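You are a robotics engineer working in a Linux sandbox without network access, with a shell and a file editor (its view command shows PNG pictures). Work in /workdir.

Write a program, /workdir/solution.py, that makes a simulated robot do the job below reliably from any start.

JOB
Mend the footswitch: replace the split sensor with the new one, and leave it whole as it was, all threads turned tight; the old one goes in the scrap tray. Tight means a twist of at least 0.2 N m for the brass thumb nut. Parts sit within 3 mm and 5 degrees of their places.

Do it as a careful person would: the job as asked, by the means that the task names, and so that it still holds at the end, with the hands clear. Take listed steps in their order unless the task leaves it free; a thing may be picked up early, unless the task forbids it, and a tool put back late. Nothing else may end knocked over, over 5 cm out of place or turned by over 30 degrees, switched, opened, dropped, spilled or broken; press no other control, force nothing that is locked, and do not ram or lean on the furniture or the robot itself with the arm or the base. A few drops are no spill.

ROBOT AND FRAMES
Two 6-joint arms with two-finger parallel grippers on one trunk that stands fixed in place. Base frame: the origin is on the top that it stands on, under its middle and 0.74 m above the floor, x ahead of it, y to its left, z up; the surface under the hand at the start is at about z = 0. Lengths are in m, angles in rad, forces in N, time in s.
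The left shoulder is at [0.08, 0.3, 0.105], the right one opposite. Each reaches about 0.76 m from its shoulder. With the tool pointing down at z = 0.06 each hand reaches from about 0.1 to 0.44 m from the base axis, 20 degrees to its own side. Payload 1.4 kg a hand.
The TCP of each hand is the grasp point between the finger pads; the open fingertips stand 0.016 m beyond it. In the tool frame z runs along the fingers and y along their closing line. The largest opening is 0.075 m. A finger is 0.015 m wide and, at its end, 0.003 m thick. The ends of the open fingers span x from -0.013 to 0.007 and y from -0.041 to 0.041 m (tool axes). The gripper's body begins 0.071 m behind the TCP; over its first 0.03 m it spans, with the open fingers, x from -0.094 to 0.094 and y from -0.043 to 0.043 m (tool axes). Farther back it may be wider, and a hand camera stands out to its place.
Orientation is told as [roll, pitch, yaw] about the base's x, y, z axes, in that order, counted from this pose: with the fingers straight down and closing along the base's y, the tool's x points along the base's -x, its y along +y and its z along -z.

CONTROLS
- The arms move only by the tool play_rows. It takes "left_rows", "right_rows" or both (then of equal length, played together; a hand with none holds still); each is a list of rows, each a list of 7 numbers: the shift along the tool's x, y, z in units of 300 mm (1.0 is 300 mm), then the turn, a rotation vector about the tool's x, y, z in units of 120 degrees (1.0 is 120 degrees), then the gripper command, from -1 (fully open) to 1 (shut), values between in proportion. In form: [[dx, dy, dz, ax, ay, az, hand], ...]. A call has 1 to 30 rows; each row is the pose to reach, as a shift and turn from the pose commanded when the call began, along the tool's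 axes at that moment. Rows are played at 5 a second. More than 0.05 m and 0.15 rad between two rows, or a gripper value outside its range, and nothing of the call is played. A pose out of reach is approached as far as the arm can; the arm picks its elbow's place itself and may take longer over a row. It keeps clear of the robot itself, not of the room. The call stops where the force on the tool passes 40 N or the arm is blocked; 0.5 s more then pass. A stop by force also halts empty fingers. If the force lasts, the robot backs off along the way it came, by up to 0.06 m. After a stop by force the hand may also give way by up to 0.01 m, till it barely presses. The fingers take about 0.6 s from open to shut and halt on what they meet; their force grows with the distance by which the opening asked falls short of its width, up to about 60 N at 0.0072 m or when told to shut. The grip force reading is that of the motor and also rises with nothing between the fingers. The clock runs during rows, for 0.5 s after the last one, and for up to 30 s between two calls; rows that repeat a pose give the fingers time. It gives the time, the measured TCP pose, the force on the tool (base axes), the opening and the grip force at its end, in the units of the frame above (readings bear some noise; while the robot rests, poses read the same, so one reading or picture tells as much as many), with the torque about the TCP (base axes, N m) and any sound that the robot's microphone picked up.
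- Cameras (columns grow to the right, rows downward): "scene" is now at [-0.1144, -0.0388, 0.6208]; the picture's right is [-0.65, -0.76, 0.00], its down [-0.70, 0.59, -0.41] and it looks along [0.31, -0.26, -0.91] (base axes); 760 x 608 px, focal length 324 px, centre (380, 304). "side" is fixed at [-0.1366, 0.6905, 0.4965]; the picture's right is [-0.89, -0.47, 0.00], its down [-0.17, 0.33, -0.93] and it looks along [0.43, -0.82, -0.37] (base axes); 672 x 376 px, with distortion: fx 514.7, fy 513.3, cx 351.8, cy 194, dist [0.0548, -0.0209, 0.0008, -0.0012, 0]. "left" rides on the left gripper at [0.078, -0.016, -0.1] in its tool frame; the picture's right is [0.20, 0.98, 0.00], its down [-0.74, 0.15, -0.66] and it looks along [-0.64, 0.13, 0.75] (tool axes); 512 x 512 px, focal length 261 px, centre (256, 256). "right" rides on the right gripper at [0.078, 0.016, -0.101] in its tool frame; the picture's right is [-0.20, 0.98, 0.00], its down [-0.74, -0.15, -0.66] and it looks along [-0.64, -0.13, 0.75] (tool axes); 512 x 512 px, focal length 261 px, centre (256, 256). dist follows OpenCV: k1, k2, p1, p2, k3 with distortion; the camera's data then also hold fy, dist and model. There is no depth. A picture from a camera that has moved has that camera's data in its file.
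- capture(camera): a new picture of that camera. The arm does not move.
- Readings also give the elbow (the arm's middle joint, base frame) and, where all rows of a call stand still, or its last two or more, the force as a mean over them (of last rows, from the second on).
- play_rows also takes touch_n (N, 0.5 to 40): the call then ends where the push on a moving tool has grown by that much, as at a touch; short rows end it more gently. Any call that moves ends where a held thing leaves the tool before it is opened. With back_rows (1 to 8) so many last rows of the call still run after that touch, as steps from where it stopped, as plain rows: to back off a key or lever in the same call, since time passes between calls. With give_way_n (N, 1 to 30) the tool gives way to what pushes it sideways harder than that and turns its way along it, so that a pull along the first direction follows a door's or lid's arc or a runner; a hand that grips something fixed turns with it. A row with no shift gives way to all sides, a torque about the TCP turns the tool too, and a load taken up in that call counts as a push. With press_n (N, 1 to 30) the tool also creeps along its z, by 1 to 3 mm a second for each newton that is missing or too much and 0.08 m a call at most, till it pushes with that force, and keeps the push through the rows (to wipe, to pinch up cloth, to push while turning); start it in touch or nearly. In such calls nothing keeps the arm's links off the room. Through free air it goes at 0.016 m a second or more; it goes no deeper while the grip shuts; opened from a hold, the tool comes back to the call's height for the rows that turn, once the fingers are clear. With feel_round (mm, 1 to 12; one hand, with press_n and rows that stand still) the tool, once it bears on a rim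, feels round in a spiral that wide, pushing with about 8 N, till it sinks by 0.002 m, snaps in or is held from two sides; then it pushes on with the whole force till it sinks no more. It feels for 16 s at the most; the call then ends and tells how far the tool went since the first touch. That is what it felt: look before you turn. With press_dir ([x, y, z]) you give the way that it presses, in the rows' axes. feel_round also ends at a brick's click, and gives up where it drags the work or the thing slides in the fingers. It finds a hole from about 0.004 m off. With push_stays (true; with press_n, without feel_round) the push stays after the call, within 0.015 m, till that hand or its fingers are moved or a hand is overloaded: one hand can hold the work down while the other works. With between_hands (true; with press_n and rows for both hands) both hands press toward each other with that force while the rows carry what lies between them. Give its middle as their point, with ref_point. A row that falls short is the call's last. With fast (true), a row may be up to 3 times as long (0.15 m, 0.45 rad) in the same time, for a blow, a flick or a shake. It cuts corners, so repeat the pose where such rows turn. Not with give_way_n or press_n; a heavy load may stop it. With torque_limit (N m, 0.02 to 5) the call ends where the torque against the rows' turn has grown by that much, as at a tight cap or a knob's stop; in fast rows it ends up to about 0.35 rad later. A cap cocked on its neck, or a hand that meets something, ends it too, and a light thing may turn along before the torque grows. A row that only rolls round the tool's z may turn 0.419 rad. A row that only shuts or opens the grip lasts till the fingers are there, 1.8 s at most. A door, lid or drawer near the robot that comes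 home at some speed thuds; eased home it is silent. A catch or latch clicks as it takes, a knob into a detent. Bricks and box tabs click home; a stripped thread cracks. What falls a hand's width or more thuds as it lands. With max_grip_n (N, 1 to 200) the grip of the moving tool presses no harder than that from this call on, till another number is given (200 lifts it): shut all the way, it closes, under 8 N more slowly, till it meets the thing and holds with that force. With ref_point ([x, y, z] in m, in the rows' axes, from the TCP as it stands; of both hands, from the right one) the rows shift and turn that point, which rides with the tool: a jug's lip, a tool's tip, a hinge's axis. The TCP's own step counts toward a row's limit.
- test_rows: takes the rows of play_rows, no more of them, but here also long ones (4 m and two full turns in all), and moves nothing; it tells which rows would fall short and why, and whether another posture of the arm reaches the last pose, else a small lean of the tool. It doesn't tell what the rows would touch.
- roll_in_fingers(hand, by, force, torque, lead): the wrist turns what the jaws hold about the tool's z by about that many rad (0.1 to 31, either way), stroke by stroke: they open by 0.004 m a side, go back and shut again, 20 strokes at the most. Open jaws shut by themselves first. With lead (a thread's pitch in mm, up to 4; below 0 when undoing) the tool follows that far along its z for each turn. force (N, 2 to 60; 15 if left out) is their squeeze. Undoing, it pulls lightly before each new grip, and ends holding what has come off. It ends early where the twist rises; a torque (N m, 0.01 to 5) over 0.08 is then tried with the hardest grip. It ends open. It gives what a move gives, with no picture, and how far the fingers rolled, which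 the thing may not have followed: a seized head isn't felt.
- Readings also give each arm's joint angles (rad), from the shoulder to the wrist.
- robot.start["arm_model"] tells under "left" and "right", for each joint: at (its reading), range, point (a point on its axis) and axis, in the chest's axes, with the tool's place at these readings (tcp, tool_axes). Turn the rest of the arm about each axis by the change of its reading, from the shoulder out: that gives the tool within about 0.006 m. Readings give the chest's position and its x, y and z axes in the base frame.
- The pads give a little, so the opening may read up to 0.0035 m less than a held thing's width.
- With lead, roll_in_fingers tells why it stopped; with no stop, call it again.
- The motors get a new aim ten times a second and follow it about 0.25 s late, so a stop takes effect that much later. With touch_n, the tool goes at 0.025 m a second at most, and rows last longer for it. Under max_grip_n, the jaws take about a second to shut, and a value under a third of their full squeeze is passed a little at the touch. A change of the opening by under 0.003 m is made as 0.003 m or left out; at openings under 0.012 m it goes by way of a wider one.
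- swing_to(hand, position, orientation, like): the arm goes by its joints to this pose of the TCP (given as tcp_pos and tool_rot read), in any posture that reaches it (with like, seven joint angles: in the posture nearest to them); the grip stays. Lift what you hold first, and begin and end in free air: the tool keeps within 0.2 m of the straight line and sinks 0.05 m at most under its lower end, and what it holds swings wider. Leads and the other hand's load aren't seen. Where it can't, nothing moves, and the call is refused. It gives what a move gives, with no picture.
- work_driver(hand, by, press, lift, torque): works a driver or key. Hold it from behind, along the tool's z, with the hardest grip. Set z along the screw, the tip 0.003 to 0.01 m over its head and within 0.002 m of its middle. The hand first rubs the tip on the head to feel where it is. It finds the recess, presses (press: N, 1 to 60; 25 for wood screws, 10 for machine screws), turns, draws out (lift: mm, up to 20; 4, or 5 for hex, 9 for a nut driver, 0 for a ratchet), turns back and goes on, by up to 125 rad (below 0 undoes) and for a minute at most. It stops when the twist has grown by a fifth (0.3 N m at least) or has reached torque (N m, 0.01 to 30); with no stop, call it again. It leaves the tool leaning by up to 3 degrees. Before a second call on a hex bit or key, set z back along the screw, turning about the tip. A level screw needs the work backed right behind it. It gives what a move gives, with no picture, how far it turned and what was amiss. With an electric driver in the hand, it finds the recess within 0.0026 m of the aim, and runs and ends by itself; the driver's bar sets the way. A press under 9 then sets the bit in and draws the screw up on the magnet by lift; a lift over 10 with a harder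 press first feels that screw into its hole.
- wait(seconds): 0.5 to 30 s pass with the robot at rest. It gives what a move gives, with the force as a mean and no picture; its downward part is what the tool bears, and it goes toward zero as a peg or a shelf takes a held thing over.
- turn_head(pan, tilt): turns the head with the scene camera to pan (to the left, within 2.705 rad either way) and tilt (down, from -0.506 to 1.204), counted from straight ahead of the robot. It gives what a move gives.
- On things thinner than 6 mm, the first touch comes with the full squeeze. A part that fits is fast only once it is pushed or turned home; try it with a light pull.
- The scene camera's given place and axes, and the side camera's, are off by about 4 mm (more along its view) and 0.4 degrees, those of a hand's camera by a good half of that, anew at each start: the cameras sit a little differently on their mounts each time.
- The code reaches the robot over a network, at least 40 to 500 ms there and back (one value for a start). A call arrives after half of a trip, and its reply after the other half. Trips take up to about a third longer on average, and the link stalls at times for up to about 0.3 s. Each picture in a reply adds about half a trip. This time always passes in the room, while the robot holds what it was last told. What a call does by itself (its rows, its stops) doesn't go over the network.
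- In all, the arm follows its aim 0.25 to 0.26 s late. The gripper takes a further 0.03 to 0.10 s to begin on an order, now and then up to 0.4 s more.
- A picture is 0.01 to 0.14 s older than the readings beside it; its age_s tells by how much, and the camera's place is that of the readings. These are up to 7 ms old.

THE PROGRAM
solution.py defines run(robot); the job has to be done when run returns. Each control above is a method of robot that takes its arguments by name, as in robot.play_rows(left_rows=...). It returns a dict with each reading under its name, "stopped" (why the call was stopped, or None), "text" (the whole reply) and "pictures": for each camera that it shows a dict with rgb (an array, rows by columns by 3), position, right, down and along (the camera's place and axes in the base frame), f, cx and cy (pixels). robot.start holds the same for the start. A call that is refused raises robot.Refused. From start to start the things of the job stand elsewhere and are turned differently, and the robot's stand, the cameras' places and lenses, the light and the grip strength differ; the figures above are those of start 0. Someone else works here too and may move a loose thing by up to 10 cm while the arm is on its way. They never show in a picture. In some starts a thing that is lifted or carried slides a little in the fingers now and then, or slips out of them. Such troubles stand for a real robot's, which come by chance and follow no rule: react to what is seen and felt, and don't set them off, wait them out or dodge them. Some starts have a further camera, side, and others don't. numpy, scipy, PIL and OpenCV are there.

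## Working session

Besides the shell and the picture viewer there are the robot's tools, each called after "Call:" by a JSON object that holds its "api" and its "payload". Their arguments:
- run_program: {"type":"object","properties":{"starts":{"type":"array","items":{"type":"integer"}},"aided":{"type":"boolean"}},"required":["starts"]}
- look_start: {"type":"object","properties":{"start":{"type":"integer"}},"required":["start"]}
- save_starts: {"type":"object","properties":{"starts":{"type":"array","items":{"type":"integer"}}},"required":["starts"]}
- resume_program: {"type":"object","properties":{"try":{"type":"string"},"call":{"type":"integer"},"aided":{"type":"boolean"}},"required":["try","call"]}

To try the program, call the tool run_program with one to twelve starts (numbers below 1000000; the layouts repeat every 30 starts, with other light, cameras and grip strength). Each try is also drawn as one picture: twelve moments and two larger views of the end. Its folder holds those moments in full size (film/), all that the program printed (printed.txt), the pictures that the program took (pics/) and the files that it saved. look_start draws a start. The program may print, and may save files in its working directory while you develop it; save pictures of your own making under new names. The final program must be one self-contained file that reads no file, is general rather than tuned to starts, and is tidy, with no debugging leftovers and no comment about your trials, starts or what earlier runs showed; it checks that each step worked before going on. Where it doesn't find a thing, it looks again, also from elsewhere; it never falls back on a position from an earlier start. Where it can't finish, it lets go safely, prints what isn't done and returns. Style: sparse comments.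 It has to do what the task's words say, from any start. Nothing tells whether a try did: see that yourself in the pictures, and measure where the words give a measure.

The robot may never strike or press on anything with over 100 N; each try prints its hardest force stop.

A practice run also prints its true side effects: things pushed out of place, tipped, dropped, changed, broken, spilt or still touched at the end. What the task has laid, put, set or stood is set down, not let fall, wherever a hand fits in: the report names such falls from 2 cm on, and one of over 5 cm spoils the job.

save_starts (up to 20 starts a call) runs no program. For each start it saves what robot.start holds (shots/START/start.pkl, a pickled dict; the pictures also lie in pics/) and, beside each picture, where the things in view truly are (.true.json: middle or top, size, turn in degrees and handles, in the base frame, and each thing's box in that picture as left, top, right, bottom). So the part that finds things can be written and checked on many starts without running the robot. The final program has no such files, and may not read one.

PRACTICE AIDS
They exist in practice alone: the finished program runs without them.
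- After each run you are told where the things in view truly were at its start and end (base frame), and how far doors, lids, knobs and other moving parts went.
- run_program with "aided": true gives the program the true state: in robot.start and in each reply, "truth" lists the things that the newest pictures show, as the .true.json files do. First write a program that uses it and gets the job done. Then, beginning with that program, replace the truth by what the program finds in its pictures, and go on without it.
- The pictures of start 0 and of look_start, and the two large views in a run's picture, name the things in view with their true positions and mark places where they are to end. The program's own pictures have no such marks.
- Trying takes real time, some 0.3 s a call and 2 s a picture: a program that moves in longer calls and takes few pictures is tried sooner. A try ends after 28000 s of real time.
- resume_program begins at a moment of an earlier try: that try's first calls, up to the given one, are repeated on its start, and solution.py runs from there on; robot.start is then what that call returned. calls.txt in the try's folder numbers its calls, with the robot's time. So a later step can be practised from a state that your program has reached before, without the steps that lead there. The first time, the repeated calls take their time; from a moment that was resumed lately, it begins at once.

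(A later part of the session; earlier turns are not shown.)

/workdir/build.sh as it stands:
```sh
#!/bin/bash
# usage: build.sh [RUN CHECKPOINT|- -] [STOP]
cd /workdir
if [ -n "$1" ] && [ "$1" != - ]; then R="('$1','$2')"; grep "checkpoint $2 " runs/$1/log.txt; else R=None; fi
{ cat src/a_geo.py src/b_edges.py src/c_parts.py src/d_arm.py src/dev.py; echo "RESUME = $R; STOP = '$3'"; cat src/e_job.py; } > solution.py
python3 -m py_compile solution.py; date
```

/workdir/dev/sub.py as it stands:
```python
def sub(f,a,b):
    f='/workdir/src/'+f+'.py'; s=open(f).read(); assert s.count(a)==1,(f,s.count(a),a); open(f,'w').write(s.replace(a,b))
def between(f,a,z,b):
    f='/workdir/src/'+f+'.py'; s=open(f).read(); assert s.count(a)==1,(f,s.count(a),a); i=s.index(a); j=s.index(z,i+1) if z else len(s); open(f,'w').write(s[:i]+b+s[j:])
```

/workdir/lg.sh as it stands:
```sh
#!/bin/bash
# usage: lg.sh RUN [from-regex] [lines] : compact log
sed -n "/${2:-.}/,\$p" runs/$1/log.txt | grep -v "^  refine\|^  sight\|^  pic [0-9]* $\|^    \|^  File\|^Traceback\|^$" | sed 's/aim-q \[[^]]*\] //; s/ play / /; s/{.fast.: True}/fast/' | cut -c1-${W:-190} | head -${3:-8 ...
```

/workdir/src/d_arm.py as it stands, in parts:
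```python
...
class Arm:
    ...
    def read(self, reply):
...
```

Call:
{"api": "run_program", "payload": {"starts": [103,105,114,116,131,135,138,143,129,120,122,126], "aided": true}}

```text
start 103: the program crashed; ended at 102 s after 27 calls; force stops 0; side effects: sensor nut0 is still touched; picture: runs/019_start103/film.png
truly, at the start (base frame, m): sensor middle [0.265, -0.051, 0.008], turned 92.0 degrees; red pressure bar middle [0.257, -0.29, 0.037], turned -90.0 degrees; brass thumb nut middle [0.257, -0.193, 0.039], turned -90.0 degrees; brass thumb nut middle [0.257, -0.387, 0.039], turned -90.0 degrees; split sensor middle [0.257, -0.29, 0.019], turned -90.0 degrees; scrap tray top [0.244, -0.577, 0.004], turned -112.0 degrees; yellow lead middle [0.344, 0.29, 0.003]; red lead middle [0.344, 0.36, 0.003]; green lead middle [0.344, 0.22, 0.003]; sensor mount middle [0.257, -0.29, 0.022], turned -90.0 degrees; teal t-shirt middle [0.53, -0.166, 0.046], its own corners (two of the hem, then the upper outer ends) [[0.629, -0.209, 0.002], [0.597, -0.19, 0.002], [0.627, -0.127, 0.031], [0.626, -0.14, 0.004]], the middle of its top edge [0.472, -0.145, 0.079], 13% lying open; yellow jack plug middle [0.217, 0.312, 0.007], turned -96.0 degrees; yellow jack plug middle [0.217, 0.268, 0.007], turned -114.0 degrees; red jack plug middle [0.217, 0.338, 0.007], turned -95.0 degrees; green jack plug middle [0.217, 0.242, 0.007], turned -111.0 degrees; red jack plug middle [0.217, 0.382, 0.007], turned -95.0 degrees
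truly, at the end (base frame, m): sensor middle [0.265, -0.051, 0.008], turned 92.0 degrees; red pressure bar middle [0.257, -0.29, 0.037], turned -90.0 degrees; brass thumb nut middle [0.256, -0.193, 0.045], turned -130.0 degrees; brass thumb nut middle [0.257, -0.387, 0.039], turned -90.0 degrees; split sensor middle [0.257, -0.29, 0.019], turned -90.0 degrees; sensor mount middle [0.257, -0.29, 0.022], turned -90.0 degrees; yellow lead middle [0.344, 0.29, 0.003]; red lead middle [0.344, 0.36, 0.003]; green lead middle [0.344, 0.22, 0.003]; yellow jack plug middle [0.217, 0.312, 0.007], turned -96.0 degrees; yellow jack plug middle [0.217, 0.268, 0.007], turned -114.0 degrees; red jack plug middle [0.217, 0.338, 0.007], turned -95.0 degrees; green jack plug middle [0.217, 0.242, 0.007], turned -111.0 degrees; red jack plug middle [0.217, 0.382, 0.007], turned -95.0 degrees; green jack plug middle [0.217, 0.198, 0.007], turned -101.0 degrees; teal t-shirt middle [0.53, -0.166, 0.046], its own corners (two of the hem, then the upper outer ends) [[0.629, -0.209, 0.002], [0.597, -0.19, 0.002], [0.627, -0.127, 0.031], [0.626, -0.14, 0.004]], the middle of its top edge [0.472, -0.145, 0.079], 13% lying open
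Traceback (most recent call last):
  File "solution.py", line 1344, in run
    job.attempt(steps[0][1], job, *steps[0][2:])
    ~~~~~~~~~~~^^^^^^^^^^^^^^^^^^^^^^^^^^^^^^^^^
  File "solution.py", line 1152, in attempt
    return step(*args)
  File "solution.py", line 1204, in take_off
    if self.lift(arm)[2, 3] < STUD_TOP - 0.001:
       ~~~~~~~~~^^^^^
  File "solution.py", line 1067, in lift
    for z in [0.008] * (height > 0.012) + [height] * (height > 0.002):
             ~~~~~~~~^~~~~~~~~~~~~~~~~~
TypeError: can't multiply sequence by non-int of type 'numpy.bool'

start 105: the program crashed; ended at 99 s after 26 calls; force stops 0; side effects: sensor nut0 is still touched; picture: runs/019_start105/film.png
truly, at the start (base frame, m): sensor middle [0.214, 0.332, 0.008], turned -108.0 degrees; red pressure bar middle [0.207, 0.06, 0.037], turned -90.0 degrees; brass thumb nut middle [0.207, 0.157, 0.039], turned -90.0 degrees; brass thumb nut middle [0.207, -0.037, 0.039], turned -90.0 degrees; split sensor middle [0.207, 0.06, 0.019], turned -90.0 degrees; scrap tray top [0.202, -0.209, 0.004], turned -78.0 degrees; footswitch leaflet middle [0.494, -0.217, 0.133], turned -95.0 degrees; teal t-shirt middle [0.48, 0.184, 0.046], its own corners (two of the hem, then the upper outer ends) [[0.579, 0.141, 0.002], [0.547, 0.16, 0.002], [0.577, 0.223, 0.031], [0.576, 0.21, 0.004]], the middle of its top edge [0.422, 0.205, 0.079], 13% lying open; scrap tray middle [0.202, -0.209, 0.014], turned -78.0 degrees; green lead middle [0.294, 0.57, 0.003]; sensor mount middle [0.207, 0.06, 0.022], turned -90.0 degrees; green jack plug middle [0.167, 0.548, 0.007], turned -101.0 degrees; blue lead middle [0.294, -0.545, 0.003]; yellow lead middle [0.294, 0.64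, 0.003]; blue jack plug middle [0.167, -0.523, 0.007], turned 94.0 degrees; green jack plug middle [0.167, 0.592, 0.007], turned -111.0 degrees
truly, at the end (base frame, m): sensor middle [0.214, 0.332, 0.008], turned -108.0 degrees; red pressure bar middle [0.207, 0.06, 0.037], turned -90.0 degrees; brass thumb nut middle [0.207, 0.157, 0.045], turned 14.0 degrees; brass thumb nut middle [0.207, -0.037, 0.039], turned -90.0 degrees; split sensor middle [0.207, 0.06, 0.019], turned -90.0 degrees; scrap tray top [0.202, -0.209, 0.004], turned -78.0 degrees; footswitch leaflet middle [0.494, -0.217, 0.133], turned -95.0 degrees; sensor mount middle [0.207, 0.06, 0.022], turned -90.0 degrees; scrap tray middle [0.202, -0.209, 0.014], turned -78.0 degrees; teal t-shirt middle [0.48, 0.184, 0.046], its own corners (two of the hem, then the upper outer ends) [[0.579, 0.141, 0.002], [0.547, 0.16, 0.002], [0.577, 0.223, 0.031], [0.576, 0.21, 0.004]], the middle of its top edge [0.422, 0.205, 0.079], 13% lying open; empty drink can middle [0.002, -0.12, 0.058], turned -15.0 degrees; blue lead middle [0.294, -0.545, 0.003]; blue jack plug middle [0.167, -0.523, 0.007], turned 94.0 degrees; green jack plug middle [0.167, 0.548, 0.007], turned -101.0 degrees; blue jack plug middle [0.167, -0.567, 0.007], turned -94.0 degrees; green lead middle [0.294, 0.57, 0.003]
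Traceback (most recent call last):
  File "solution.py", line 1344, in run
    job.attempt(steps[0][1], job, *steps[0][2:])
    ~~~~~~~~~~~^^^^^^^^^^^^^^^^^^^^^^^^^^^^^^^^^
  File "solution.py", line 1152, in attempt
    return step(*args)
  File "solution.py", line 1204, in take_off
    if self.lift(arm)[2, 3] < STUD_TOP - 0.001:
       ~~~~~~~~~^^^^^
  File "solution.py", line 1067, in lift
    for z in [0.008] * (height > 0.012) + [height] * (height > 0.002):
             ~~~~~~~~^~~~~~~~~~~~~~~~~~
TypeError: can't multiply sequence by non-int of type 'numpy.bool'

start 114: the program crashed; ended at 105 s after 30 calls; force stops 0; side effects: sensor nut0 is still touched; picture: runs/019_start114/film.png
truly, at the start (base frame, m): sensor middle [0.234, -0.023, 0.008], turned -29.0 degrees; red pressure bar middle [0.257, -0.34, 0.037], turned -90.0 degrees; brass thumb nut middle [0.257, -0.243, 0.039], turned -90.0 degrees; brass thumb nut middle [0.257, -0.437, 0.039], turned -90.0 degrees; split sensor middle [0.257, -0.34, 0.019], turned -90.0 degrees; scrap tray top [0.259, -0.617, 0.004], turned -102.0 degrees; red lead middle [0.344, 0.31, 0.003]; yellow lead middle [0.344, 0.24, 0.003]; teal t-shirt middle [0.53, -0.216, 0.046], its own corners (two of the hem, then the upper outer ends) [[0.629, -0.259, 0.002], [0.597, -0.24, 0.002], [0.627, -0.177, 0.031], [0.626, -0.19, 0.004]], the middle of its top edge [0.472, -0.195, 0.079], 13% lying open; green lead middle [0.344, 0.17, 0.003]; sensor mount middle [0.257, -0.34, 0.022], turned -90.0 degrees; red jack plug middle [0.217, 0.288, 0.007], turned -95.0 degrees; yellow jack plug middle [0.217, 0.262, 0.007], turned -96.0 degrees; red jack plug middle [0.217, 0.332, 0.007], turned -95.0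 degrees; yellow jack plug middle [0.217, 0.218, 0.007], turned -114.0 degrees; green jack plug middle [0.217, 0.192, 0.007], turned -111.0 degrees
truly, at the end (base frame, m): sensor middle [0.234, -0.023, 0.008], turned -29.0 degrees; red pressure bar middle [0.257, -0.34, 0.037], turned -90.0 degrees; brass thumb nut middle [0.257, -0.243, 0.045], turned -141.0 degrees; brass thumb nut middle [0.257, -0.437, 0.039], turned -90.0 degrees; split sensor middle [0.257, -0.34, 0.019], turned -90.0 degrees; sensor mount middle [0.257, -0.34, 0.022], turned -90.0 degrees; red lead middle [0.344, 0.31, 0.003]; yellow lead middle [0.344, 0.24, 0.003]; green lead middle [0.344, 0.17, 0.003]; red jack plug middle [0.217, 0.288, 0.007], turned -95.0 degrees; yellow jack plug middle [0.217, 0.262, 0.007], turned -96.0 degrees; red jack plug middle [0.217, 0.332, 0.007], turned -95.0 degrees; yellow jack plug middle [0.217, 0.218, 0.007], turned -114.0 degrees; green jack plug middle [0.217, 0.192, 0.007], turned -111.0 degrees; green jack plug middle [0.217, 0.148, 0.007], turned -101.0 degrees; teal t-shirt middle [0.53, -0.216, 0.046], its own corners (two of the hem, then the upper outer ends) [[0.629, -0.259, 0.002], [0.597, -0.24, 0.002], [0.627, -0.177, 0.031], [0.626, -0.19, 0.004]], the middle of its top edge [0.472, -0.195, 0.079], 13% lying open
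Traceback (most recent call last):
  File "solution.py", line 1344, in run
    job.attempt(steps[0][1], job, *steps[0][2:])
    ~~~~~~~~~~~^^^^^^^^^^^^^^^^^^^^^^^^^^^^^^^^^
  File "solution.py", line 1152, in attempt
    return step(*args)
  File "solution.py", line 1204, in take_off
    if self.lift(arm)[2, 3] < STUD_TOP - 0.001:
       ~~~~~~~~~^^^^^
  File "solution.py", line 1067, in lift
    for z in [0.008] * (height > 0.012) + [height] * (height > 0.002):
             ~~~~~~~~^~~~~~~~~~~~~~~~~~
TypeError: can't multiply sequence by non-int of type 'numpy.bool'

start 116: the program crashed; ended at 100 s after 27 calls; force stops 0; side effects: sensor nut0 is still touched; picture: runs/019_start116/film.png
truly, at the start (base frame, m): sensor middle [0.188, 0.378, 0.008], turned -167.0 degrees; red pressure bar middle [0.207, 0.06, 0.037], turned -90.0 degrees; brass thumb nut middle [0.207, 0.157, 0.039], turned -90.0 degrees; brass thumb nut middle [0.207, -0.037, 0.039], turned -90.0 degrees; split sensor middle [0.207, 0.06, 0.019], turned -90.0 degrees; scrap tray top [0.199, -0.209, 0.004], turned -110.0 degrees; footswitch leaflet middle [0.491, -0.167, 0.133], turned -78.0 degrees; teal t-shirt middle [0.48, 0.184, 0.046], its own corners (two of the hem, then the upper outer ends) [[0.579, 0.141, 0.002], [0.547, 0.16, 0.002], [0.577, 0.223, 0.031], [0.576, 0.21, 0.004]], the middle of its top edge [0.422, 0.205, 0.079], 13% lying open; scrap tray middle [0.199, -0.209, 0.014], turned -110.0 degrees; blue lead middle [0.294, -0.545, 0.003]; green lead middle [0.294, 0.57, 0.003]; sensor mount middle [0.207, 0.06, 0.022], turned -90.0 degrees; blue jack plug middle [0.167, -0.523, 0.007], turned 94.0 degrees; green jack plug middle [0.167,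 0.548, 0.007], turned -101.0 degrees; blue jack plug middle [0.167, -0.567, 0.007], turned -94.0 degrees; yellow lead middle [0.294, 0.64, 0.003]
truly, at the end (base frame, m): sensor middle [0.188, 0.378, 0.008], turned -167.0 degrees; red pressure bar middle [0.207, 0.06, 0.037], turned -90.0 degrees; brass thumb nut middle [0.207, 0.157, 0.045], turned -143.0 degrees; brass thumb nut middle [0.207, -0.037, 0.039], turned -90.0 degrees; split sensor middle [0.207, 0.06, 0.019], turned -90.0 degrees; scrap tray top [0.199, -0.209, 0.004], turned -110.0 degrees; sensor mount middle [0.207, 0.06, 0.022], turned -90.0 degrees; footswitch leaflet middle [0.491, -0.167, 0.133], turned -78.0 degrees; scrap tray middle [0.199, -0.209, 0.014], turned -110.0 degrees; teal t-shirt middle [0.48, 0.184, 0.046], its own corners (two of the hem, then the upper outer ends) [[0.579, 0.141, 0.002], [0.547, 0.16, 0.002], [0.577, 0.223, 0.031], [0.576, 0.21, 0.004]], the middle of its top edge [0.422, 0.205, 0.079], 13% lying open; blue lead middle [0.294, -0.545, 0.003]; blue jack plug middle [0.167, -0.523, 0.007], turned 94.0 degrees; empty drink can middle [0.002, -0.12, 0.058], turned -15.0 degrees; dance pad control board middle [0.227, 0.06, -0.287], turned -90.0 degrees; blue jack plug middle [0.167, -0.567, 0.007], turned -94.0 degrees; green jack plug middle [0.167, 0.548, 0.007], turned -101.0 degrees
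Traceback (most recent call last):
  File "solution.py", line 1344, in run
    job.attempt(steps[0][1], job, *steps[0][2:])
    ~~~~~~~~~~~^^^^^^^^^^^^^^^^^^^^^^^^^^^^^^^^^
  File "solution.py", line 1152, in attempt
    return step(*args)
  File "solution.py", line 1204, in take_off
    if self.lift(arm)[2, 3] < STUD_TOP - 0.001:
       ~~~~~~~~~^^^^^
  File "solution.py", line 1067, in lift
    for z in [0.008] * (height > 0.012) + [height] * (height > 0.002):
             ~~~~~~~~^~~~~~~~~~~~~~~~~~
TypeError: can't multiply sequence by non-int of type 'numpy.bool'

start 131: the program crashed; ended at 101 s after 26 calls; force stops 0; side effects: sensor nut0 is still touched; picture: runs/019_start131/film.png
truly, at the start (base frame, m): sensor middle [0.224, 0.315, 0.008], turned 4.0 degrees; red pressure bar middle [0.207, 0.06, 0.037], turned -90.0 degrees; brass thumb nut middle [0.207, 0.157, 0.039], turned -90.0 degrees; brass thumb nut middle [0.207, -0.037, 0.039], turned -90.0 degrees; split sensor middle [0.207, 0.06, 0.019], turned -90.0 degrees; scrap tray top [0.204, -0.206, 0.004], turned -97.0 degrees; teal t-shirt middle [0.48, 0.184, 0.046], its own corners (two of the hem, then the upper outer ends) [[0.579, 0.141, 0.002], [0.547, 0.16, 0.002], [0.577, 0.223, 0.031], [0.576, 0.21, 0.004]], the middle of its top edge [0.422, 0.205, 0.079], 13% lying open; scrap tray middle [0.204, -0.206, 0.014], turned -97.0 degrees; footswitch leaflet middle [0.423, -0.142, 0.133], turned -88.0 degrees; blue lead middle [0.294, -0.545, 0.003]; blue jack plug middle [0.167, -0.523, 0.007], turned 94.0 degrees; green lead middle [0.294, 0.57, 0.003]; blue jack plug middle [0.167, -0.567, 0.007], turned -94.0 degrees; sensor mount middle [0.207, 0.06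, 0.022], turned -90.0 degrees; green jack plug middle [0.167, 0.548, 0.007], turned -101.0 degrees; empty drink can middle [0.002, -0.12, 0.058], turned -15.0 degrees
truly, at the end (base frame, m): sensor middle [0.224, 0.315, 0.008], turned 4.0 degrees; red pressure bar middle [0.207, 0.06, 0.037], turned -90.0 degrees; brass thumb nut middle [0.207, 0.157, 0.047], turned 20.0 degrees; brass thumb nut middle [0.207, -0.037, 0.039], turned -90.0 degrees; split sensor middle [0.207, 0.06, 0.019], turned -90.0 degrees; scrap tray top [0.204, -0.206, 0.004], turned -97.0 degrees; sensor mount middle [0.207, 0.06, 0.022], turned -90.0 degrees; scrap tray middle [0.204, -0.206, 0.014], turned -97.0 degrees; footswitch leaflet middle [0.423, -0.142, 0.133], turned -88.0 degrees; teal t-shirt middle [0.48, 0.184, 0.046], its own corners (two of the hem, then the upper outer ends) [[0.579, 0.141, 0.002], [0.547, 0.16, 0.002], [0.577, 0.223, 0.031], [0.576, 0.21, 0.004]], the middle of its top edge [0.422, 0.205, 0.079], 13% lying open; blue lead middle [0.294, -0.545, 0.003]; blue jack plug middle [0.167, -0.523, 0.007], turned 94.0 degrees; blue jack plug middle [0.167, -0.567, 0.007], turned -94.0 degrees; empty drink can middle [0.002, -0.12, 0.058], turned -15.0 degrees; green lead middle [0.294, 0.57, 0.003]; green jack plug middle [0.167, 0.592, 0.007], turned -111.0 degrees
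Traceback (most recent call last):
  File "solution.py", line 1344, in run
    job.attempt(steps[0][1], job, *steps[0][2:])
    ~~~~~~~~~~~^^^^^^^^^^^^^^^^^^^^^^^^^^^^^^^^^
  File "solution.py", line 1152, in attempt
    return step(*args)
  File "solution.py", line 1204, in take_off
    if self.lift(arm)[2, 3] < STUD_TOP - 0.001:
       ~~~~~~~~~^^^^^
  File "solution.py", line 1067, in lift
    for z in [0.008] * (height > 0.012) + [height] * (height > 0.002):
             ~~~~~~~~^~~~~~~~~~~~~~~~~~
TypeError: can't multiply sequence by non-int of type 'numpy.bool'

start 135: the program crashed; ended at 105 s after 27 calls; force stops 0; side effects: sensor nut0 is still touched; picture: runs/019_start135/film.png
truly, at the start (base frame, m): sensor middle [0.214, 0.332, 0.008], turned -108.0 degrees; red pressure bar middle [0.207, 0.06, 0.037], turned -90.0 degrees; brass thumb nut middle [0.207, 0.157, 0.039], turned -90.0 degrees; brass thumb nut middle [0.207, -0.037, 0.039], turned -90.0 degrees; split sensor middle [0.207, 0.06, 0.019], turned -90.0 degrees; scrap tray top [0.202, -0.209, 0.004], turned -78.0 degrees; footswitch leaflet middle [0.494, -0.217, 0.133], turned -95.0 degrees; teal t-shirt middle [0.48, 0.184, 0.046], its own corners (two of the hem, then the upper outer ends) [[0.579, 0.141, 0.002], [0.547, 0.16, 0.002], [0.577, 0.223, 0.031], [0.576, 0.21, 0.004]], the middle of its top edge [0.422, 0.205, 0.079], 13% lying open; scrap tray middle [0.202, -0.209, 0.014], turned -78.0 degrees; green lead middle [0.294, 0.57, 0.003]; sensor mount middle [0.207, 0.06, 0.022], turned -90.0 degrees; green jack plug middle [0.167, 0.548, 0.007], turned -101.0 degrees; blue lead middle [0.294, -0.545, 0.003]; yellow lead middle [0.294, 0.64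, 0.003]; blue jack plug middle [0.167, -0.523, 0.007], turned 94.0 degrees; green jack plug middle [0.167, 0.592, 0.007], turned -111.0 degrees
truly, at the end (base frame, m): sensor middle [0.214, 0.332, 0.008], turned -108.0 degrees; red pressure bar middle [0.207, 0.06, 0.037], turned -90.0 degrees; brass thumb nut middle [0.207, 0.157, 0.045], turned -80.0 degrees; brass thumb nut middle [0.207, -0.037, 0.039], turned -90.0 degrees; split sensor middle [0.207, 0.06, 0.019], turned -90.0 degrees; scrap tray top [0.202, -0.209, 0.004], turned -78.0 degrees; footswitch leaflet middle [0.494, -0.217, 0.133], turned -95.0 degrees; sensor mount middle [0.207, 0.06, 0.022], turned -90.0 degrees; scrap tray middle [0.202, -0.209, 0.014], turned -78.0 degrees; teal t-shirt middle [0.48, 0.184, 0.046], its own corners (two of the hem, then the upper outer ends) [[0.579, 0.141, 0.002], [0.547, 0.16, 0.002], [0.577, 0.223, 0.031], [0.576, 0.21, 0.004]], the middle of its top edge [0.422, 0.205, 0.079], 13% lying open; empty drink can middle [0.002, -0.12, 0.058], turned -15.0 degrees; blue lead middle [0.294, -0.545, 0.003]; blue jack plug middle [0.167, -0.523, 0.007], turned 94.0 degrees; green jack plug middle [0.167, 0.548, 0.007], turned -101.0 degrees; blue jack plug middle [0.167, -0.567, 0.007], turned -94.0 degrees; green lead middle [0.294, 0.57, 0.003]
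Traceback (most recent call last):
  File "solution.py", line 1344, in run
    job.attempt(steps[0][1], job, *steps[0][2:])
    ~~~~~~~~~~~^^^^^^^^^^^^^^^^^^^^^^^^^^^^^^^^^
  File "solution.py", line 1152, in attempt
    return step(*args)
  File "solution.py", line 1204, in take_off
    if self.lift(arm)[2, 3] < STUD_TOP - 0.001:
       ~~~~~~~~~^^^^^
  File "solution.py", line 1067, in lift
    for z in [0.008] * (height > 0.012) + [height] * (height > 0.002):
             ~~~~~~~~^~~~~~~~~~~~~~~~~~
TypeError: can't multiply sequence by non-int of type 'numpy.bool'

start 138: the program crashed; ended at 96 s after 26 calls; force stops 0; side effects: sensor nut0 is still touched; picture: runs/019_start138/film.png
truly, at the start (base frame, m): sensor middle [0.249, 0.412, 0.008], turned 37.0 degrees; red pressure bar middle [0.207, 0.06, 0.037], turned -90.0 degrees; brass thumb nut middle [0.207, 0.157, 0.039], turned -90.0 degrees; brass thumb nut middle [0.207, -0.037, 0.039], turned -90.0 degrees; split sensor middle [0.207, 0.06, 0.019], turned -90.0 degrees; scrap tray top [0.204, -0.195, 0.004], turned -88.0 degrees; footswitch leaflet middle [0.433, -0.245, 0.133], turned -75.0 degrees; teal t-shirt middle [0.48, 0.184, 0.046], its own corners (two of the hem, then the upper outer ends) [[0.579, 0.141, 0.002], [0.547, 0.16, 0.002], [0.577, 0.223, 0.031], [0.576, 0.21, 0.004]], the middle of its top edge [0.422, 0.205, 0.079], 13% lying open; scrap tray middle [0.204, -0.195, 0.014], turned -88.0 degrees; blue lead middle [0.294, -0.545, 0.003]; blue jack plug middle [0.167, -0.523, 0.007], turned 94.0 degrees; green lead middle [0.294, 0.57, 0.003]; sensor mount middle [0.207, 0.06, 0.022], turned -90.0 degrees; blue jack plug middle [0.167, -0.567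, 0.007], turned -94.0 degrees; empty drink can middle [0.002, -0.12, 0.058], turned -15.0 degrees; green jack plug middle [0.167, 0.548, 0.007], turned -101.0 degrees
truly, at the end (base frame, m): sensor middle [0.249, 0.412, 0.008], turned 37.0 degrees; red pressure bar middle [0.207, 0.06, 0.037], turned -90.0 degrees; brass thumb nut middle [0.207, 0.157, 0.045], turned 12.0 degrees; brass thumb nut middle [0.207, -0.037, 0.039], turned -90.0 degrees; split sensor middle [0.207, 0.06, 0.019], turned -90.0 degrees; scrap tray top [0.204, -0.195, 0.004], turned -88.0 degrees; sensor mount middle [0.207, 0.06, 0.022], turned -90.0 degrees; footswitch leaflet middle [0.433, -0.245, 0.133], turned -75.0 degrees; scrap tray middle [0.204, -0.195, 0.014], turned -88.0 degrees; teal t-shirt middle [0.48, 0.184, 0.046], its own corners (two of the hem, then the upper outer ends) [[0.579, 0.141, 0.002], [0.547, 0.16, 0.002], [0.577, 0.223, 0.031], [0.576, 0.21, 0.004]], the middle of its top edge [0.422, 0.205, 0.079], 13% lying open; blue lead middle [0.294, -0.545, 0.003]; blue jack plug middle [0.167, -0.523, 0.007], turned 94.0 degrees; blue jack plug middle [0.167, -0.567, 0.007], turned -94.0 degrees; empty drink can middle [0.002, -0.12, 0.058], turned -15.0 degrees; green jack plug middle [0.167, 0.548, 0.007], turned -101.0 degrees; green lead middle [0.294, 0.57, 0.003]
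Traceback (most recent call last):
  File "solution.py", line 1344, in run
    job.attempt(steps[0][1], job, *steps[0][2:])
    ~~~~~~~~~~~^^^^^^^^^^^^^^^^^^^^^^^^^^^^^^^^^
  File "solution.py", line 1152, in attempt
    return step(*args)
  File "solution.py", line 1204, in take_off
    if self.lift(arm)[2, 3] < STUD_TOP - 0.001:
       ~~~~~~~~~^^^^^
  File "solution.py", line 1067, in lift
    for z in [0.008] * (height > 0.012) + [height] * (height > 0.002):
             ~~~~~~~~^~~~~~~~~~~~~~~~~~
TypeError: can't multiply sequence by non-int of type 'numpy.bool'

start 143: the program crashed; ended at 110 s after 27 calls; force stops 0; side effects: sensor nut0 is still touched; picture: runs/019_start143/film.png
truly, at the start (base frame, m): sensor middle [0.211, 0.354, 0.008], turned 16.0 degrees; red pressure bar middle [0.207, 0.06, 0.037], turned -90.0 degrees; brass thumb nut middle [0.207, 0.157, 0.039], turned -90.0 degrees; brass thumb nut middle [0.207, -0.037, 0.039], turned -90.0 degrees; split sensor middle [0.207, 0.06, 0.019], turned -90.0 degrees; scrap tray top [0.21, -0.224, 0.004], turned -78.0 degrees; footswitch leaflet middle [0.496, -0.238, 0.133], turned -91.0 degrees; teal t-shirt middle [0.48, 0.184, 0.046], its own corners (two of the hem, then the upper outer ends) [[0.579, 0.141, 0.002], [0.547, 0.16, 0.002], [0.577, 0.223, 0.031], [0.576, 0.21, 0.004]], the middle of its top edge [0.422, 0.205, 0.079], 13% lying open; scrap tray middle [0.21, -0.224, 0.014], turned -78.0 degrees; blue lead middle [0.294, -0.545, 0.003]; green lead middle [0.294, 0.57, 0.003]; sensor mount middle [0.207, 0.06, 0.022], turned -90.0 degrees; blue jack plug middle [0.167, -0.523, 0.007], turned 94.0 degrees; green jack plug middle [0.167, 0.548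, 0.007], turned -101.0 degrees; blue jack plug middle [0.167, -0.567, 0.007], turned -94.0 degrees; yellow lead middle [0.294, 0.64, 0.003]
truly, at the end (base frame, m): sensor middle [0.211, 0.354, 0.008], turned 16.0 degrees; red pressure bar middle [0.207, 0.06, 0.037], turned -90.0 degrees; brass thumb nut middle [0.207, 0.157, 0.045], turned -105.0 degrees; brass thumb nut middle [0.207, -0.037, 0.039], turned -90.0 degrees; split sensor middle [0.207, 0.06, 0.019], turned -90.0 degrees; scrap tray top [0.21, -0.224, 0.004], turned -78.0 degrees; sensor mount middle [0.207, 0.06, 0.022], turned -90.0 degrees; footswitch leaflet middle [0.496, -0.238, 0.133], turned -91.0 degrees; scrap tray middle [0.21, -0.224, 0.014], turned -78.0 degrees; teal t-shirt middle [0.48, 0.184, 0.046], its own corners (two of the hem, then the upper outer ends) [[0.579, 0.141, 0.002], [0.547, 0.16, 0.002], [0.577, 0.223, 0.031], [0.576, 0.21, 0.004]], the middle of its top edge [0.422, 0.205, 0.079], 13% lying open; blue lead middle [0.294, -0.545, 0.003]; blue jack plug middle [0.167, -0.523, 0.007], turned 94.0 degrees; empty drink can middle [0.002, -0.12, 0.058], turned -15.0 degrees; blue jack plug middle [0.167, -0.567, 0.007], turned -94.0 degrees; green jack plug middle [0.167, 0.548, 0.007], turned -101.0 degrees; green lead middle [0.294, 0.57, 0.003]
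Traceback (most recent call last):
  File "solution.py", line 1344, in run
    job.attempt(steps[0][1], job, *steps[0][2:])
    ~~~~~~~~~~~^^^^^^^^^^^^^^^^^^^^^^^^^^^^^^^^^
  File "solution.py", line 1152, in attempt
    return step(*args)
  File "solution.py", line 1204, in take_off
    if self.lift(arm)[2, 3] < STUD_TOP - 0.001:
       ~~~~~~~~~^^^^^
  File "solution.py", line 1067, in lift
    for z in [0.008] * (height > 0.012) + [height] * (height > 0.002):
             ~~~~~~~~^~~~~~~~~~~~~~~~~~
TypeError: can't multiply sequence by non-int of type 'numpy.bool'

start 129: the program crashed; ended at 100 s after 28 calls; force stops 0; side effects: sensor nut0 is still touched; picture: runs/019_start129/film.png
truly, at the start (base frame, m): sensor middle [0.262, -0.104, 0.008], turned -94.0 degrees; red pressure bar middle [0.257, -0.34, 0.037], turned -90.0 degrees; brass thumb nut middle [0.257, -0.243, 0.039], turned -90.0 degrees; brass thumb nut middle [0.257, -0.437, 0.039], turned -90.0 degrees; split sensor middle [0.257, -0.34, 0.019], turned -90.0 degrees; scrap tray top [0.213, -0.596, 0.004], turned -80.0 degrees; red lead middle [0.344, 0.31, 0.003]; yellow lead middle [0.344, 0.24, 0.003]; teal t-shirt middle [0.53, -0.216, 0.046], its own corners (two of the hem, then the upper outer ends) [[0.629, -0.259, 0.002], [0.597, -0.24, 0.002], [0.627, -0.177, 0.031], [0.626, -0.19, 0.004]], the middle of its top edge [0.472, -0.195, 0.079], 13% lying open; green lead middle [0.344, 0.17, 0.003]; sensor mount middle [0.257, -0.34, 0.022], turned -90.0 degrees; red jack plug middle [0.217, 0.288, 0.007], turned -95.0 degrees; yellow jack plug middle [0.217, 0.262, 0.007], turned -96.0 degrees; red jack plug middle [0.217, 0.332, 0.007], turned -95.0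 degrees; yellow jack plug middle [0.217, 0.218, 0.007], turned -114.0 degrees; green jack plug middle [0.217, 0.192, 0.007], turned -111.0 degrees
truly, at the end (base frame, m): sensor middle [0.262, -0.104, 0.008], turned -94.0 degrees; red pressure bar middle [0.257, -0.34, 0.037], turned -90.0 degrees; brass thumb nut middle [0.257, -0.243, 0.045], turned 122.0 degrees; brass thumb nut middle [0.257, -0.437, 0.039], turned -90.0 degrees; split sensor middle [0.257, -0.34, 0.019], turned -90.0 degrees; sensor mount middle [0.257, -0.34, 0.022], turned -90.0 degrees; red lead middle [0.344, 0.31, 0.003]; yellow lead middle [0.344, 0.24, 0.003]; green lead middle [0.344, 0.17, 0.003]; red jack plug middle [0.217, 0.288, 0.007], turned -95.0 degrees; yellow jack plug middle [0.217, 0.262, 0.007], turned -96.0 degrees; red jack plug middle [0.217, 0.332, 0.007], turned -95.0 degrees; yellow jack plug middle [0.217, 0.218, 0.007], turned -114.0 degrees; green jack plug middle [0.217, 0.192, 0.007], turned -111.0 degrees; green jack plug middle [0.217, 0.148, 0.007], turned -101.0 degrees; teal t-shirt middle [0.53, -0.216, 0.046], its own corners (two of the hem, then the upper outer ends) [[0.629, -0.259, 0.002], [0.597, -0.24, 0.002], [0.627, -0.177, 0.031], [0.626, -0.19, 0.004]], the middle of its top edge [0.472, -0.195, 0.079], 13% lying open
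Traceback (most recent call last):
  File "solution.py", line 1344, in run
    job.attempt(steps[0][1], job, *steps[0][2:])
    ~~~~~~~~~~~^^^^^^^^^^^^^^^^^^^^^^^^^^^^^^^^^
  File "solution.py", line 1152, in attempt
    return step(*args)
  File "solution.py", line 1204, in take_off
    if self.lift(arm)[2, 3] < STUD_TOP - 0.001:
       ~~~~~~~~~^^^^^
  File "solution.py", line 1067, in lift
    for z in [0.008] * (height > 0.012) + [height] * (height > 0.002):
             ~~~~~~~~^~~~~~~~~~~~~~~~~~
TypeError: can't multiply sequence by non-int of type 'numpy.bool'

start 120: the program crashed; ended at 113 s after 27 calls; force stops 0; side effects: sensor nut0 is still touched; picture: runs/019_start120/film.png
truly, at the start (base frame, m): sensor middle [0.256, 0.031, 0.008], turned 166.0 degrees; red pressure bar middle [0.257, -0.29, 0.037], turned -90.0 degrees; brass thumb nut middle [0.257, -0.193, 0.039], turned -90.0 degrees; brass thumb nut middle [0.257, -0.387, 0.039], turned -90.0 degrees; split sensor middle [0.257, -0.29, 0.019], turned -90.0 degrees; scrap tray top [0.225, -0.55, 0.004], turned -101.0 degrees; yellow lead middle [0.344, 0.29, 0.003]; red lead middle [0.344, 0.36, 0.003]; green lead middle [0.344, 0.22, 0.003]; sensor mount middle [0.257, -0.29, 0.022], turned -90.0 degrees; teal t-shirt middle [0.53, -0.166, 0.046], its own corners (two of the hem, then the upper outer ends) [[0.629, -0.209, 0.002], [0.597, -0.19, 0.002], [0.627, -0.127, 0.031], [0.626, -0.14, 0.004]], the middle of its top edge [0.472, -0.145, 0.079], 13% lying open; yellow jack plug middle [0.217, 0.312, 0.007], turned -96.0 degrees; yellow jack plug middle [0.217, 0.268, 0.007], turned -114.0 degrees; red jack plug middle [0.217, 0.338, 0.007], turned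 -95.0 degrees; green jack plug middle [0.217, 0.242, 0.007], turned -111.0 degrees; red jack plug middle [0.217, 0.382, 0.007], turned -95.0 degrees
truly, at the end (base frame, m): sensor middle [0.256, 0.031, 0.008], turned 166.0 degrees; red pressure bar middle [0.257, -0.29, 0.037], turned -90.0 degrees; brass thumb nut middle [0.256, -0.193, 0.045], turned -135.0 degrees; brass thumb nut middle [0.257, -0.387, 0.039], turned -90.0 degrees; split sensor middle [0.257, -0.29, 0.019], turned -90.0 degrees; scrap tray top [0.225, -0.55, 0.004], turned -101.0 degrees; sensor mount middle [0.257, -0.29, 0.022], turned -90.0 degrees; yellow lead middle [0.344, 0.29, 0.003]; red lead middle [0.344, 0.36, 0.003]; green lead middle [0.344, 0.22, 0.003]; yellow jack plug middle [0.217, 0.312, 0.007], turned -96.0 degrees; yellow jack plug middle [0.217, 0.268, 0.007], turned -114.0 degrees; red jack plug middle [0.217, 0.338, 0.007], turned -95.0 degrees; green jack plug middle [0.217, 0.242, 0.007], turned -111.0 degrees; red jack plug middle [0.217, 0.382, 0.007], turned -95.0 degrees; green jack plug middle [0.217, 0.198, 0.007], turned -101.0 degrees
Traceback (most recent call last):
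  File "solution.py", line 1344, in run
    job.attempt(steps[0][1], job, *steps[0][2:])
    ~~~~~~~~~~~^^^^^^^^^^^^^^^^^^^^^^^^^^^^^^^^^
  File "solution.py", line 1152, in attempt
    return step(*args)
  File "solution.py", line 1204, in take_off
    if self.lift(arm)[2, 3] < STUD_TOP - 0.001:
       ~~~~~~~~~^^^^^
  File "solution.py", line 1067, in lift
    for z in [0.008] * (height > 0.012) + [height] * (height > 0.002):
             ~~~~~~~~^~~~~~~~~~~~~~~~~~
TypeError: can't multiply sequence by non-int of type 'numpy.bool'

start 122: the program crashed; ended at 110 s after 28 calls; force stops 0; side effects: sensor nut0 is still touched; picture: runs/019_start122/film.png
truly, at the start (base frame, m): sensor middle [0.241, -0.002, 0.008], turned -120.0 degrees; red pressure bar middle [0.257, -0.29, 0.037], turned -90.0 degrees; brass thumb nut middle [0.257, -0.193, 0.039], turned -90.0 degrees; brass thumb nut middle [0.257, -0.387, 0.039], turned -90.0 degrees; split sensor middle [0.257, -0.29, 0.019], turned -90.0 degrees; scrap tray top [0.265, -0.565, 0.004], turned -85.0 degrees; yellow lead middle [0.344, 0.29, 0.003]; red lead middle [0.344, 0.36, 0.003]; green lead middle [0.344, 0.22, 0.003]; sensor mount middle [0.257, -0.29, 0.022], turned -90.0 degrees; teal t-shirt middle [0.53, -0.166, 0.046], its own corners (two of the hem, then the upper outer ends) [[0.629, -0.209, 0.002], [0.597, -0.19, 0.002], [0.627, -0.127, 0.031], [0.626, -0.14, 0.004]], the middle of its top edge [0.472, -0.145, 0.079], 13% lying open; yellow jack plug middle [0.217, 0.312, 0.007], turned -96.0 degrees; yellow jack plug middle [0.217, 0.268, 0.007], turned -114.0 degrees; red jack plug middle [0.217, 0.338, 0.007], turned -95.0 degrees; green jack plug middle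 [0.217, 0.242, 0.007], turned -111.0 degrees; red jack plug middle [0.217, 0.382, 0.007], turned -95.0 degrees
truly, at the end (base frame, m): sensor middle [0.241, -0.002, 0.008], turned -120.0 degrees; red pressure bar middle [0.257, -0.29, 0.037], turned -90.0 degrees; brass thumb nut middle [0.256, -0.192, 0.046], turned 171.0 degrees; brass thumb nut middle [0.257, -0.387, 0.039], turned -90.0 degrees; split sensor middle [0.257, -0.29, 0.019], turned -90.0 degrees; sensor mount middle [0.257, -0.29, 0.022], turned -90.0 degrees; yellow lead middle [0.344, 0.29, 0.003]; red lead middle [0.344, 0.36, 0.003]; green lead middle [0.344, 0.22, 0.003]; yellow jack plug middle [0.217, 0.312, 0.007], turned -96.0 degrees; yellow jack plug middle [0.217, 0.268, 0.007], turned -114.0 degrees; red jack plug middle [0.217, 0.338, 0.007], turned -95.0 degrees; green jack plug middle [0.217, 0.242, 0.007], turned -111.0 degrees; red jack plug middle [0.217, 0.382, 0.007], turned -95.0 degrees; green jack plug middle [0.217, 0.198, 0.007], turned -101.0 degrees; teal t-shirt middle [0.53, -0.166, 0.046], its own corners (two of the hem, then the upper outer ends) [[0.629, -0.209, 0.002], [0.597, -0.19, 0.002], [0.627, -0.127, 0.031], [0.626, -0.14, 0.004]], the middle of its top edge [0.472, -0.145, 0.079], 13% lying open
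Traceback (most recent call last):
  File "solution.py", line 1344, in run
    job.attempt(steps[0][1], job, *steps[0][2:])
    ~~~~~~~~~~~^^^^^^^^^^^^^^^^^^^^^^^^^^^^^^^^^
  File "solution.py", line 1152, in attempt
    return step(*args)
  File "solution.py", line 1204, in take_off
    if self.lift(arm)[2, 3] < STUD_TOP - 0.001:
       ~~~~~~~~~^^^^^
  File "solution.py", line 1067, in lift
    for z in [0.008] * (height > 0.012) + [height] * (height > 0.002):
             ~~~~~~~~^~~~~~~~~~~~~~~~~~
TypeError: can't multiply sequence by non-int of type 'numpy.bool'

start 126: the program crashed; ended at 108 s after 27 calls; force stops 0; side effects: sensor nut0 is still touched; picture: runs/019_start126/film.png
truly, at the start (base frame, m): sensor middle [0.246, 0.029, 0.008], turned -52.0 degrees; red pressure bar middle [0.257, -0.29, 0.037], turned -90.0 degrees; brass thumb nut middle [0.257, -0.193, 0.039], turned -90.0 degrees; brass thumb nut middle [0.257, -0.387, 0.039], turned -90.0 degrees; split sensor middle [0.257, -0.29, 0.019], turned -90.0 degrees; scrap tray top [0.246, -0.574, 0.004], turned -116.0 degrees; yellow lead middle [0.344, 0.29, 0.003]; red lead middle [0.344, 0.36, 0.003]; green lead middle [0.344, 0.22, 0.003]; sensor mount middle [0.257, -0.29, 0.022], turned -90.0 degrees; teal t-shirt middle [0.53, -0.166, 0.046], its own corners (two of the hem, then the upper outer ends) [[0.629, -0.209, 0.002], [0.597, -0.19, 0.002], [0.627, -0.127, 0.031], [0.626, -0.14, 0.004]], the middle of its top edge [0.472, -0.145, 0.079], 13% lying open; yellow jack plug middle [0.217, 0.312, 0.007], turned -96.0 degrees; yellow jack plug middle [0.217, 0.268, 0.007], turned -114.0 degrees; red jack plug middle [0.217, 0.338, 0.007], turned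 -95.0 degrees; green jack plug middle [0.217, 0.242, 0.007], turned -111.0 degrees; red jack plug middle [0.217, 0.382, 0.007], turned -95.0 degrees
truly, at the end (base frame, m): sensor middle [0.246, 0.029, 0.008], turned -52.0 degrees; red pressure bar middle [0.257, -0.29, 0.037], turned -90.0 degrees; brass thumb nut middle [0.256, -0.193, 0.045], turned -94.0 degrees; brass thumb nut middle [0.257, -0.387, 0.039], turned -90.0 degrees; split sensor middle [0.257, -0.29, 0.019], turned -90.0 degrees; sensor mount middle [0.257, -0.29, 0.022], turned -90.0 degrees; yellow lead middle [0.344, 0.29, 0.003]; red lead middle [0.344, 0.36, 0.003]; green lead middle [0.344, 0.22, 0.003]; yellow jack plug middle [0.217, 0.312, 0.007], turned -96.0 degrees; yellow jack plug middle [0.217, 0.268, 0.007], turned -114.0 degrees; red jack plug middle [0.217, 0.338, 0.007], turned -95.0 degrees; green jack plug middle [0.217, 0.242, 0.007], turned -111.0 degrees; red jack plug middle [0.217, 0.382, 0.007], turned -95.0 degrees; green jack plug middle [0.217, 0.198, 0.007], turned -101.0 degrees; teal t-shirt middle [0.53, -0.166, 0.046], its own corners (two of the hem, then the upper outer ends) [[0.629, -0.209, 0.002], [0.597, -0.19, 0.002], [0.627, -0.127, 0.031], [0.626, -0.14, 0.004]], the middle of its top edge [0.472, -0.145, 0.079], 13% lying open
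Traceback (most recent call last):
  File "solution.py", line 1344, in run
    job.attempt(steps[0][1], job, *steps[0][2:])
    ~~~~~~~~~~~^^^^^^^^^^^^^^^^^^^^^^^^^^^^^^^^^
  File "solution.py", line 1152, in attempt
    return step(*args)
  File "solution.py", line 1204, in take_off
    if self.lift(arm)[2, 3] < STUD_TOP - 0.001:
       ~~~~~~~~~^^^^^
  File "solution.py", line 1067, in lift
    for z in [0.008] * (height > 0.012) + [height] * (height > 0.002):
             ~~~~~~~~^~~~~~~~~~~~~~~~~~
TypeError: can't multiply sequence by non-int of type 'numpy.bool'
```

```bash
cd /workdir; python3 - <<'E'
exec(open('/workdir/dev/sub.py').read())
sub('e_job','''        for z in [0.008] * (height > 0.012) + [height] * (height > 0.002):
''','''        for z in (0.008, height) if height > 0.012 else (height,) if height > 0.002 else ():
''')
E
./build.sh - -; W=150 ./lg.sh 019_start103 . 40; grep -h "fast" runs/019_start*/log.txt | awk '{print $6,$7,$8,$9,$10}' | tr -d '[' | cut -d'|' -f1 | awk '{printf "%s/%s/%s ", $2,$3-97,$4; if (NR%11==0) print ""}'
```

```text
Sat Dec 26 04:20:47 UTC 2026
  spot mount [258.0 -284.0 0.0|0.0 0.0 0.0] 0.47
  spot new sensor [9.0 237.0 0.0|0.0 0.0 0.0] 1.01
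  spot tray [-20.0 -288.0 0.0|0.0 0.0 164.0] 0.89
  6s r 5  [13.8 -80.9 125.2|-0.2 -0.1 -17.5] w75.0 F [1.9, 0.5, 1.2] M -0.01 G 0.1  
  8s r 4  [-0.6 -0.1 124.3|0.3 0.1 4.3] w75.0 F [1.7, -0.4, 0.3] M 0.02 G 0.1  
eye [-0.36 -2.72 -1.15  0.7  -0.84 -2.17] 123 146
  spot mount [-4.0 -2.0 0.0|0.0 0.0 0.0] 0.63
  12s r 8  [-0.9 0.5 99.9|0.2 -0.2 56.0] w75.0 F [1.7, 0.7, 0.1] M 0.0 G 0.0  
  16s r 16  [0.1 -0.1 100.8|0.0 0.2 -47.4] w75.0 F [1.3, -0.2, 0.8] M -0.01 G 0.0  
=== checkpoint survey call 8 sim 16.1 real 33
  19s r 8  [0.1 96.9 80.6|-0.1 0.2 -94.9] w38.0 F [0.7, -0.5, -1.0] M 0.02 G 0.1  
  21s r 3  [0.5 96.5 52.9|-0.1 0.1 -95.2] w38.0 F [1.7, 0.8, 0.6] M -0.02 G 0.1  
  28s r 29 fast [-0.5 97.1 49.9|-0.3 -0.3 -95.1] w37.9 F [-1.7, 0.2, -0.2] M 0.02 G 0.0  
  35s r 29 fast [-0.8 98.4 52.6|-0.4 0.1 -95.1] w37.8 F [-0.1, -0.1, 0.7] M 0.01 G 0.1  
  42s r 29 fast [0.3 96.3 51.1|-0.3 -0.2 -95.3] w38.1 F [-0.7, -0.2, -0.8] M -0.01 G 0.1  
  49s r 29 fast [-1.3 97.7 52.6|-0.5 0.1 -95.1] w37.6 F [-0.4, -0.6, -0.2] M 0.03 G 0.1  
  56s r 29 fast [0.0 96.5 54.0|0.0 -0.1 -95.0] w37.8 F [1.6, 0.3, 0.7] M 0.0 G 0.1  
  63s r 29 fast [-1.3 98.4 54.3|-0.5 0.1 -94.7] w38.0 F [2.2, 0.0, 0.5] M -0.01 G 0.1  
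  71s r 29 fast [-0.6 94.9 54.8|-0.2 -0.4 -95.2] w37.9 F [0.9, 0.7, 1.5] M 0.02 G 0.0  
  78s r 29 fast [-1.2 99.0 55.6|-0.4 0.2 -95.0] w38.2 F [1.1, -0.3, 0.3] M 0.03 G 0.1  
  85s r 29 fast [-1.0 96.7 55.6|-0.3 -0.5 -94.9] w38.4 F [1.1, 0.3, 0.7] M 0.02 G 0.0  
  92s r 29 fast [-1.8 98.1 56.6|-0.4 0.1 -95.0] w38.5 F [0.5, -0.4, 0.9] M 0.02 G 0.0  
  99s r 29 fast [-0.3 97.1 58.4|-0.3 -0.3 -95.0] w37.8 F [-0.1, -0.7, 1.1] M 0.02 G 0.0  
  102s r 8 fast [1.1 97.7 58.7|0.1 -0.5 28.3] w26.0 F [-2.0, -0.9, -0.3] M -0.05 G 26.0  
  pic 7 brass thumb nut [0.256, -0.193, 0.045] yaw -130.0 tilt 2 z [0.038, 0.053]
  held [-0.0 0.9 1.1|-0.4 0.0 -0.0] 0.95 [0.6 97.1 38.5|0.0 0.4 118.4]
-0.5/0.1/49.9 -0.8/1.4/52.6 0.3/-0.7/51.1 -1.3/0.7/52.6 0.0/-0.5/54.0 -1.3/1.4/54.3 -0.6/-2.1/54.8 -1.2/2/55.6 -1.0/-0.3/55.6 -1.8/1.1/56.6 -0.3/0.1/58.4 
1.1/0.7/58.7 -1.2/0.4/52.1 -0.3/-0.1/53.1 0.2/2/53.0 -1.4/0.1/54.8 0.3/0.5/55.9 -1.7/-0.2/55.7 0.5/1/56.3 -0.6/-0.1/57.2 1.2/1.4/58.6 -1.7/0.3/57.7 
1.8/-0.5/57.4 -0.2/-0.7/52.0 -0.8/0.7/52.7 -0.9/-1.3/52.5 -0.3/1.5/54.3 -0.5/-0.7/54.0 -0.2/1/55.7 -1.5/-1.1/55.3 -0.4/2.4/56.8 0.1/-1/56.5 -0.6/1.8/58.3 
-0.4/-0.1/59.3 1.4/2.5/59.5 -0.9/1.2/50.8 0.4/1.3/52.3 -0.0/0.8/51.7 1.5/0.3/53.5 -0.7/0.3/53.4 1.0/0.9/55.5 -0.1/1.5/54.6 -0.3/0.7/55.1 -0.0/0.5/55.2 
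1.4/0.3/58.2 -0.2/0.2/57.9 1.9/-0.7/57.7 -0.4/1.9/52.1 -0.4/-1.1/51.5 -1.0/1.8/52.3 -1.1/-0.6/52.0 -0.9/1.9/54.4 -1.0/-0.2/54.3 -0.0/2/56.2 0.0/-0.4/56.3 
-1.1/1/56.4 -0.3/-0.8/56.6 -0.7/1.8/57.5 -0.2/-0.2/58.5 -0.1/-0.4/51.1 -0.7/0/50.3 -0.5/-0.1/52.1 -0.7/2.2/52.8 -0.9/-0.4/53.1 -0.7/1.3/53.7 0.3/-1.2/54.1 
-0.7/1/55.8 -0.6/-1/54.8 -1.6/0.9/56.6 -0.4/-0.4/56.5 -1.0/1.8/57.6 1.0/0/57.7 -0.9/-0.5/50.1 -0.6/0/51.7 -1.1/0/52.3 -1.1/0.1/52.2 0.8/-0.3/54.5 
-0.8/1/54.9 -0.2/-0.9/55.5 -0.7/1/56.4 1.0/-0.3/56.7 -1.1/0.8/57.1 0.2/-0.6/57.4 2.0/1.3/58.5 -0.2/0.7/52.5 -0.8/-1.3/52.1 -1.2/0.7/53.9 -0.8/-0.4/53.7 
-0.9/0.8/55.6 0.2/-0.1/56.1 -0.6/0.9/56.0 -0.9/-1.6/56.0 -0.5/1.1/57.1 -1.1/-1.3/57.2 1.6/0.5/53.0 -0.5/0/52.2 1.0/0.5/52.7 -0.1/0.4/53.3 1.1/-0.1/53.9 
0.1/-1.2/56.5 1.3/0.8/56.2 -0.0/0.3/56.8 -0.0/2.2/56.5 -0.6/0/55.3 1.2/-0.3/57.1 0.2/0.2/51.9 0.1/1/52.2 0.5/0.2/52.6 1.6/1/54.0 -0.0/-0.1/53.7 
0.7/0/56.0 -1.3/1/54.5 0.6/-0.6/57.4 -0.1/1.1/57.1 0.3/0.7/57.0 -0.1/0.1/58.5 2.1/-0.6/58.2 -0.1/0.6/51.4 -1.6/0.3/52.9 1.1/0.4/53.9 -1.8/0.4/53.1 
0.5/1.2/55.7 -1.0/-0.2/55.1 0.2/1.3/55.9 -0.2/0.2/57.3 0.1/1.8/57.3 -0.8/-0.2/58.5 0.4/0.4/58.0 -0.3/1.5/50.5 -0.3/1.1/52.5 -0.3/0.5/53.2 -0.5/1/52.9 
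-0.2/0.7/54.3 0.3/1.1/55.9 -0.1/1.1/55.5 0.3/0.8/55.9 -0.2/0.3/57.4 1.3/1/58.5 -0.4/-0.1/58.6 1.5/-0.8/58.2 
```

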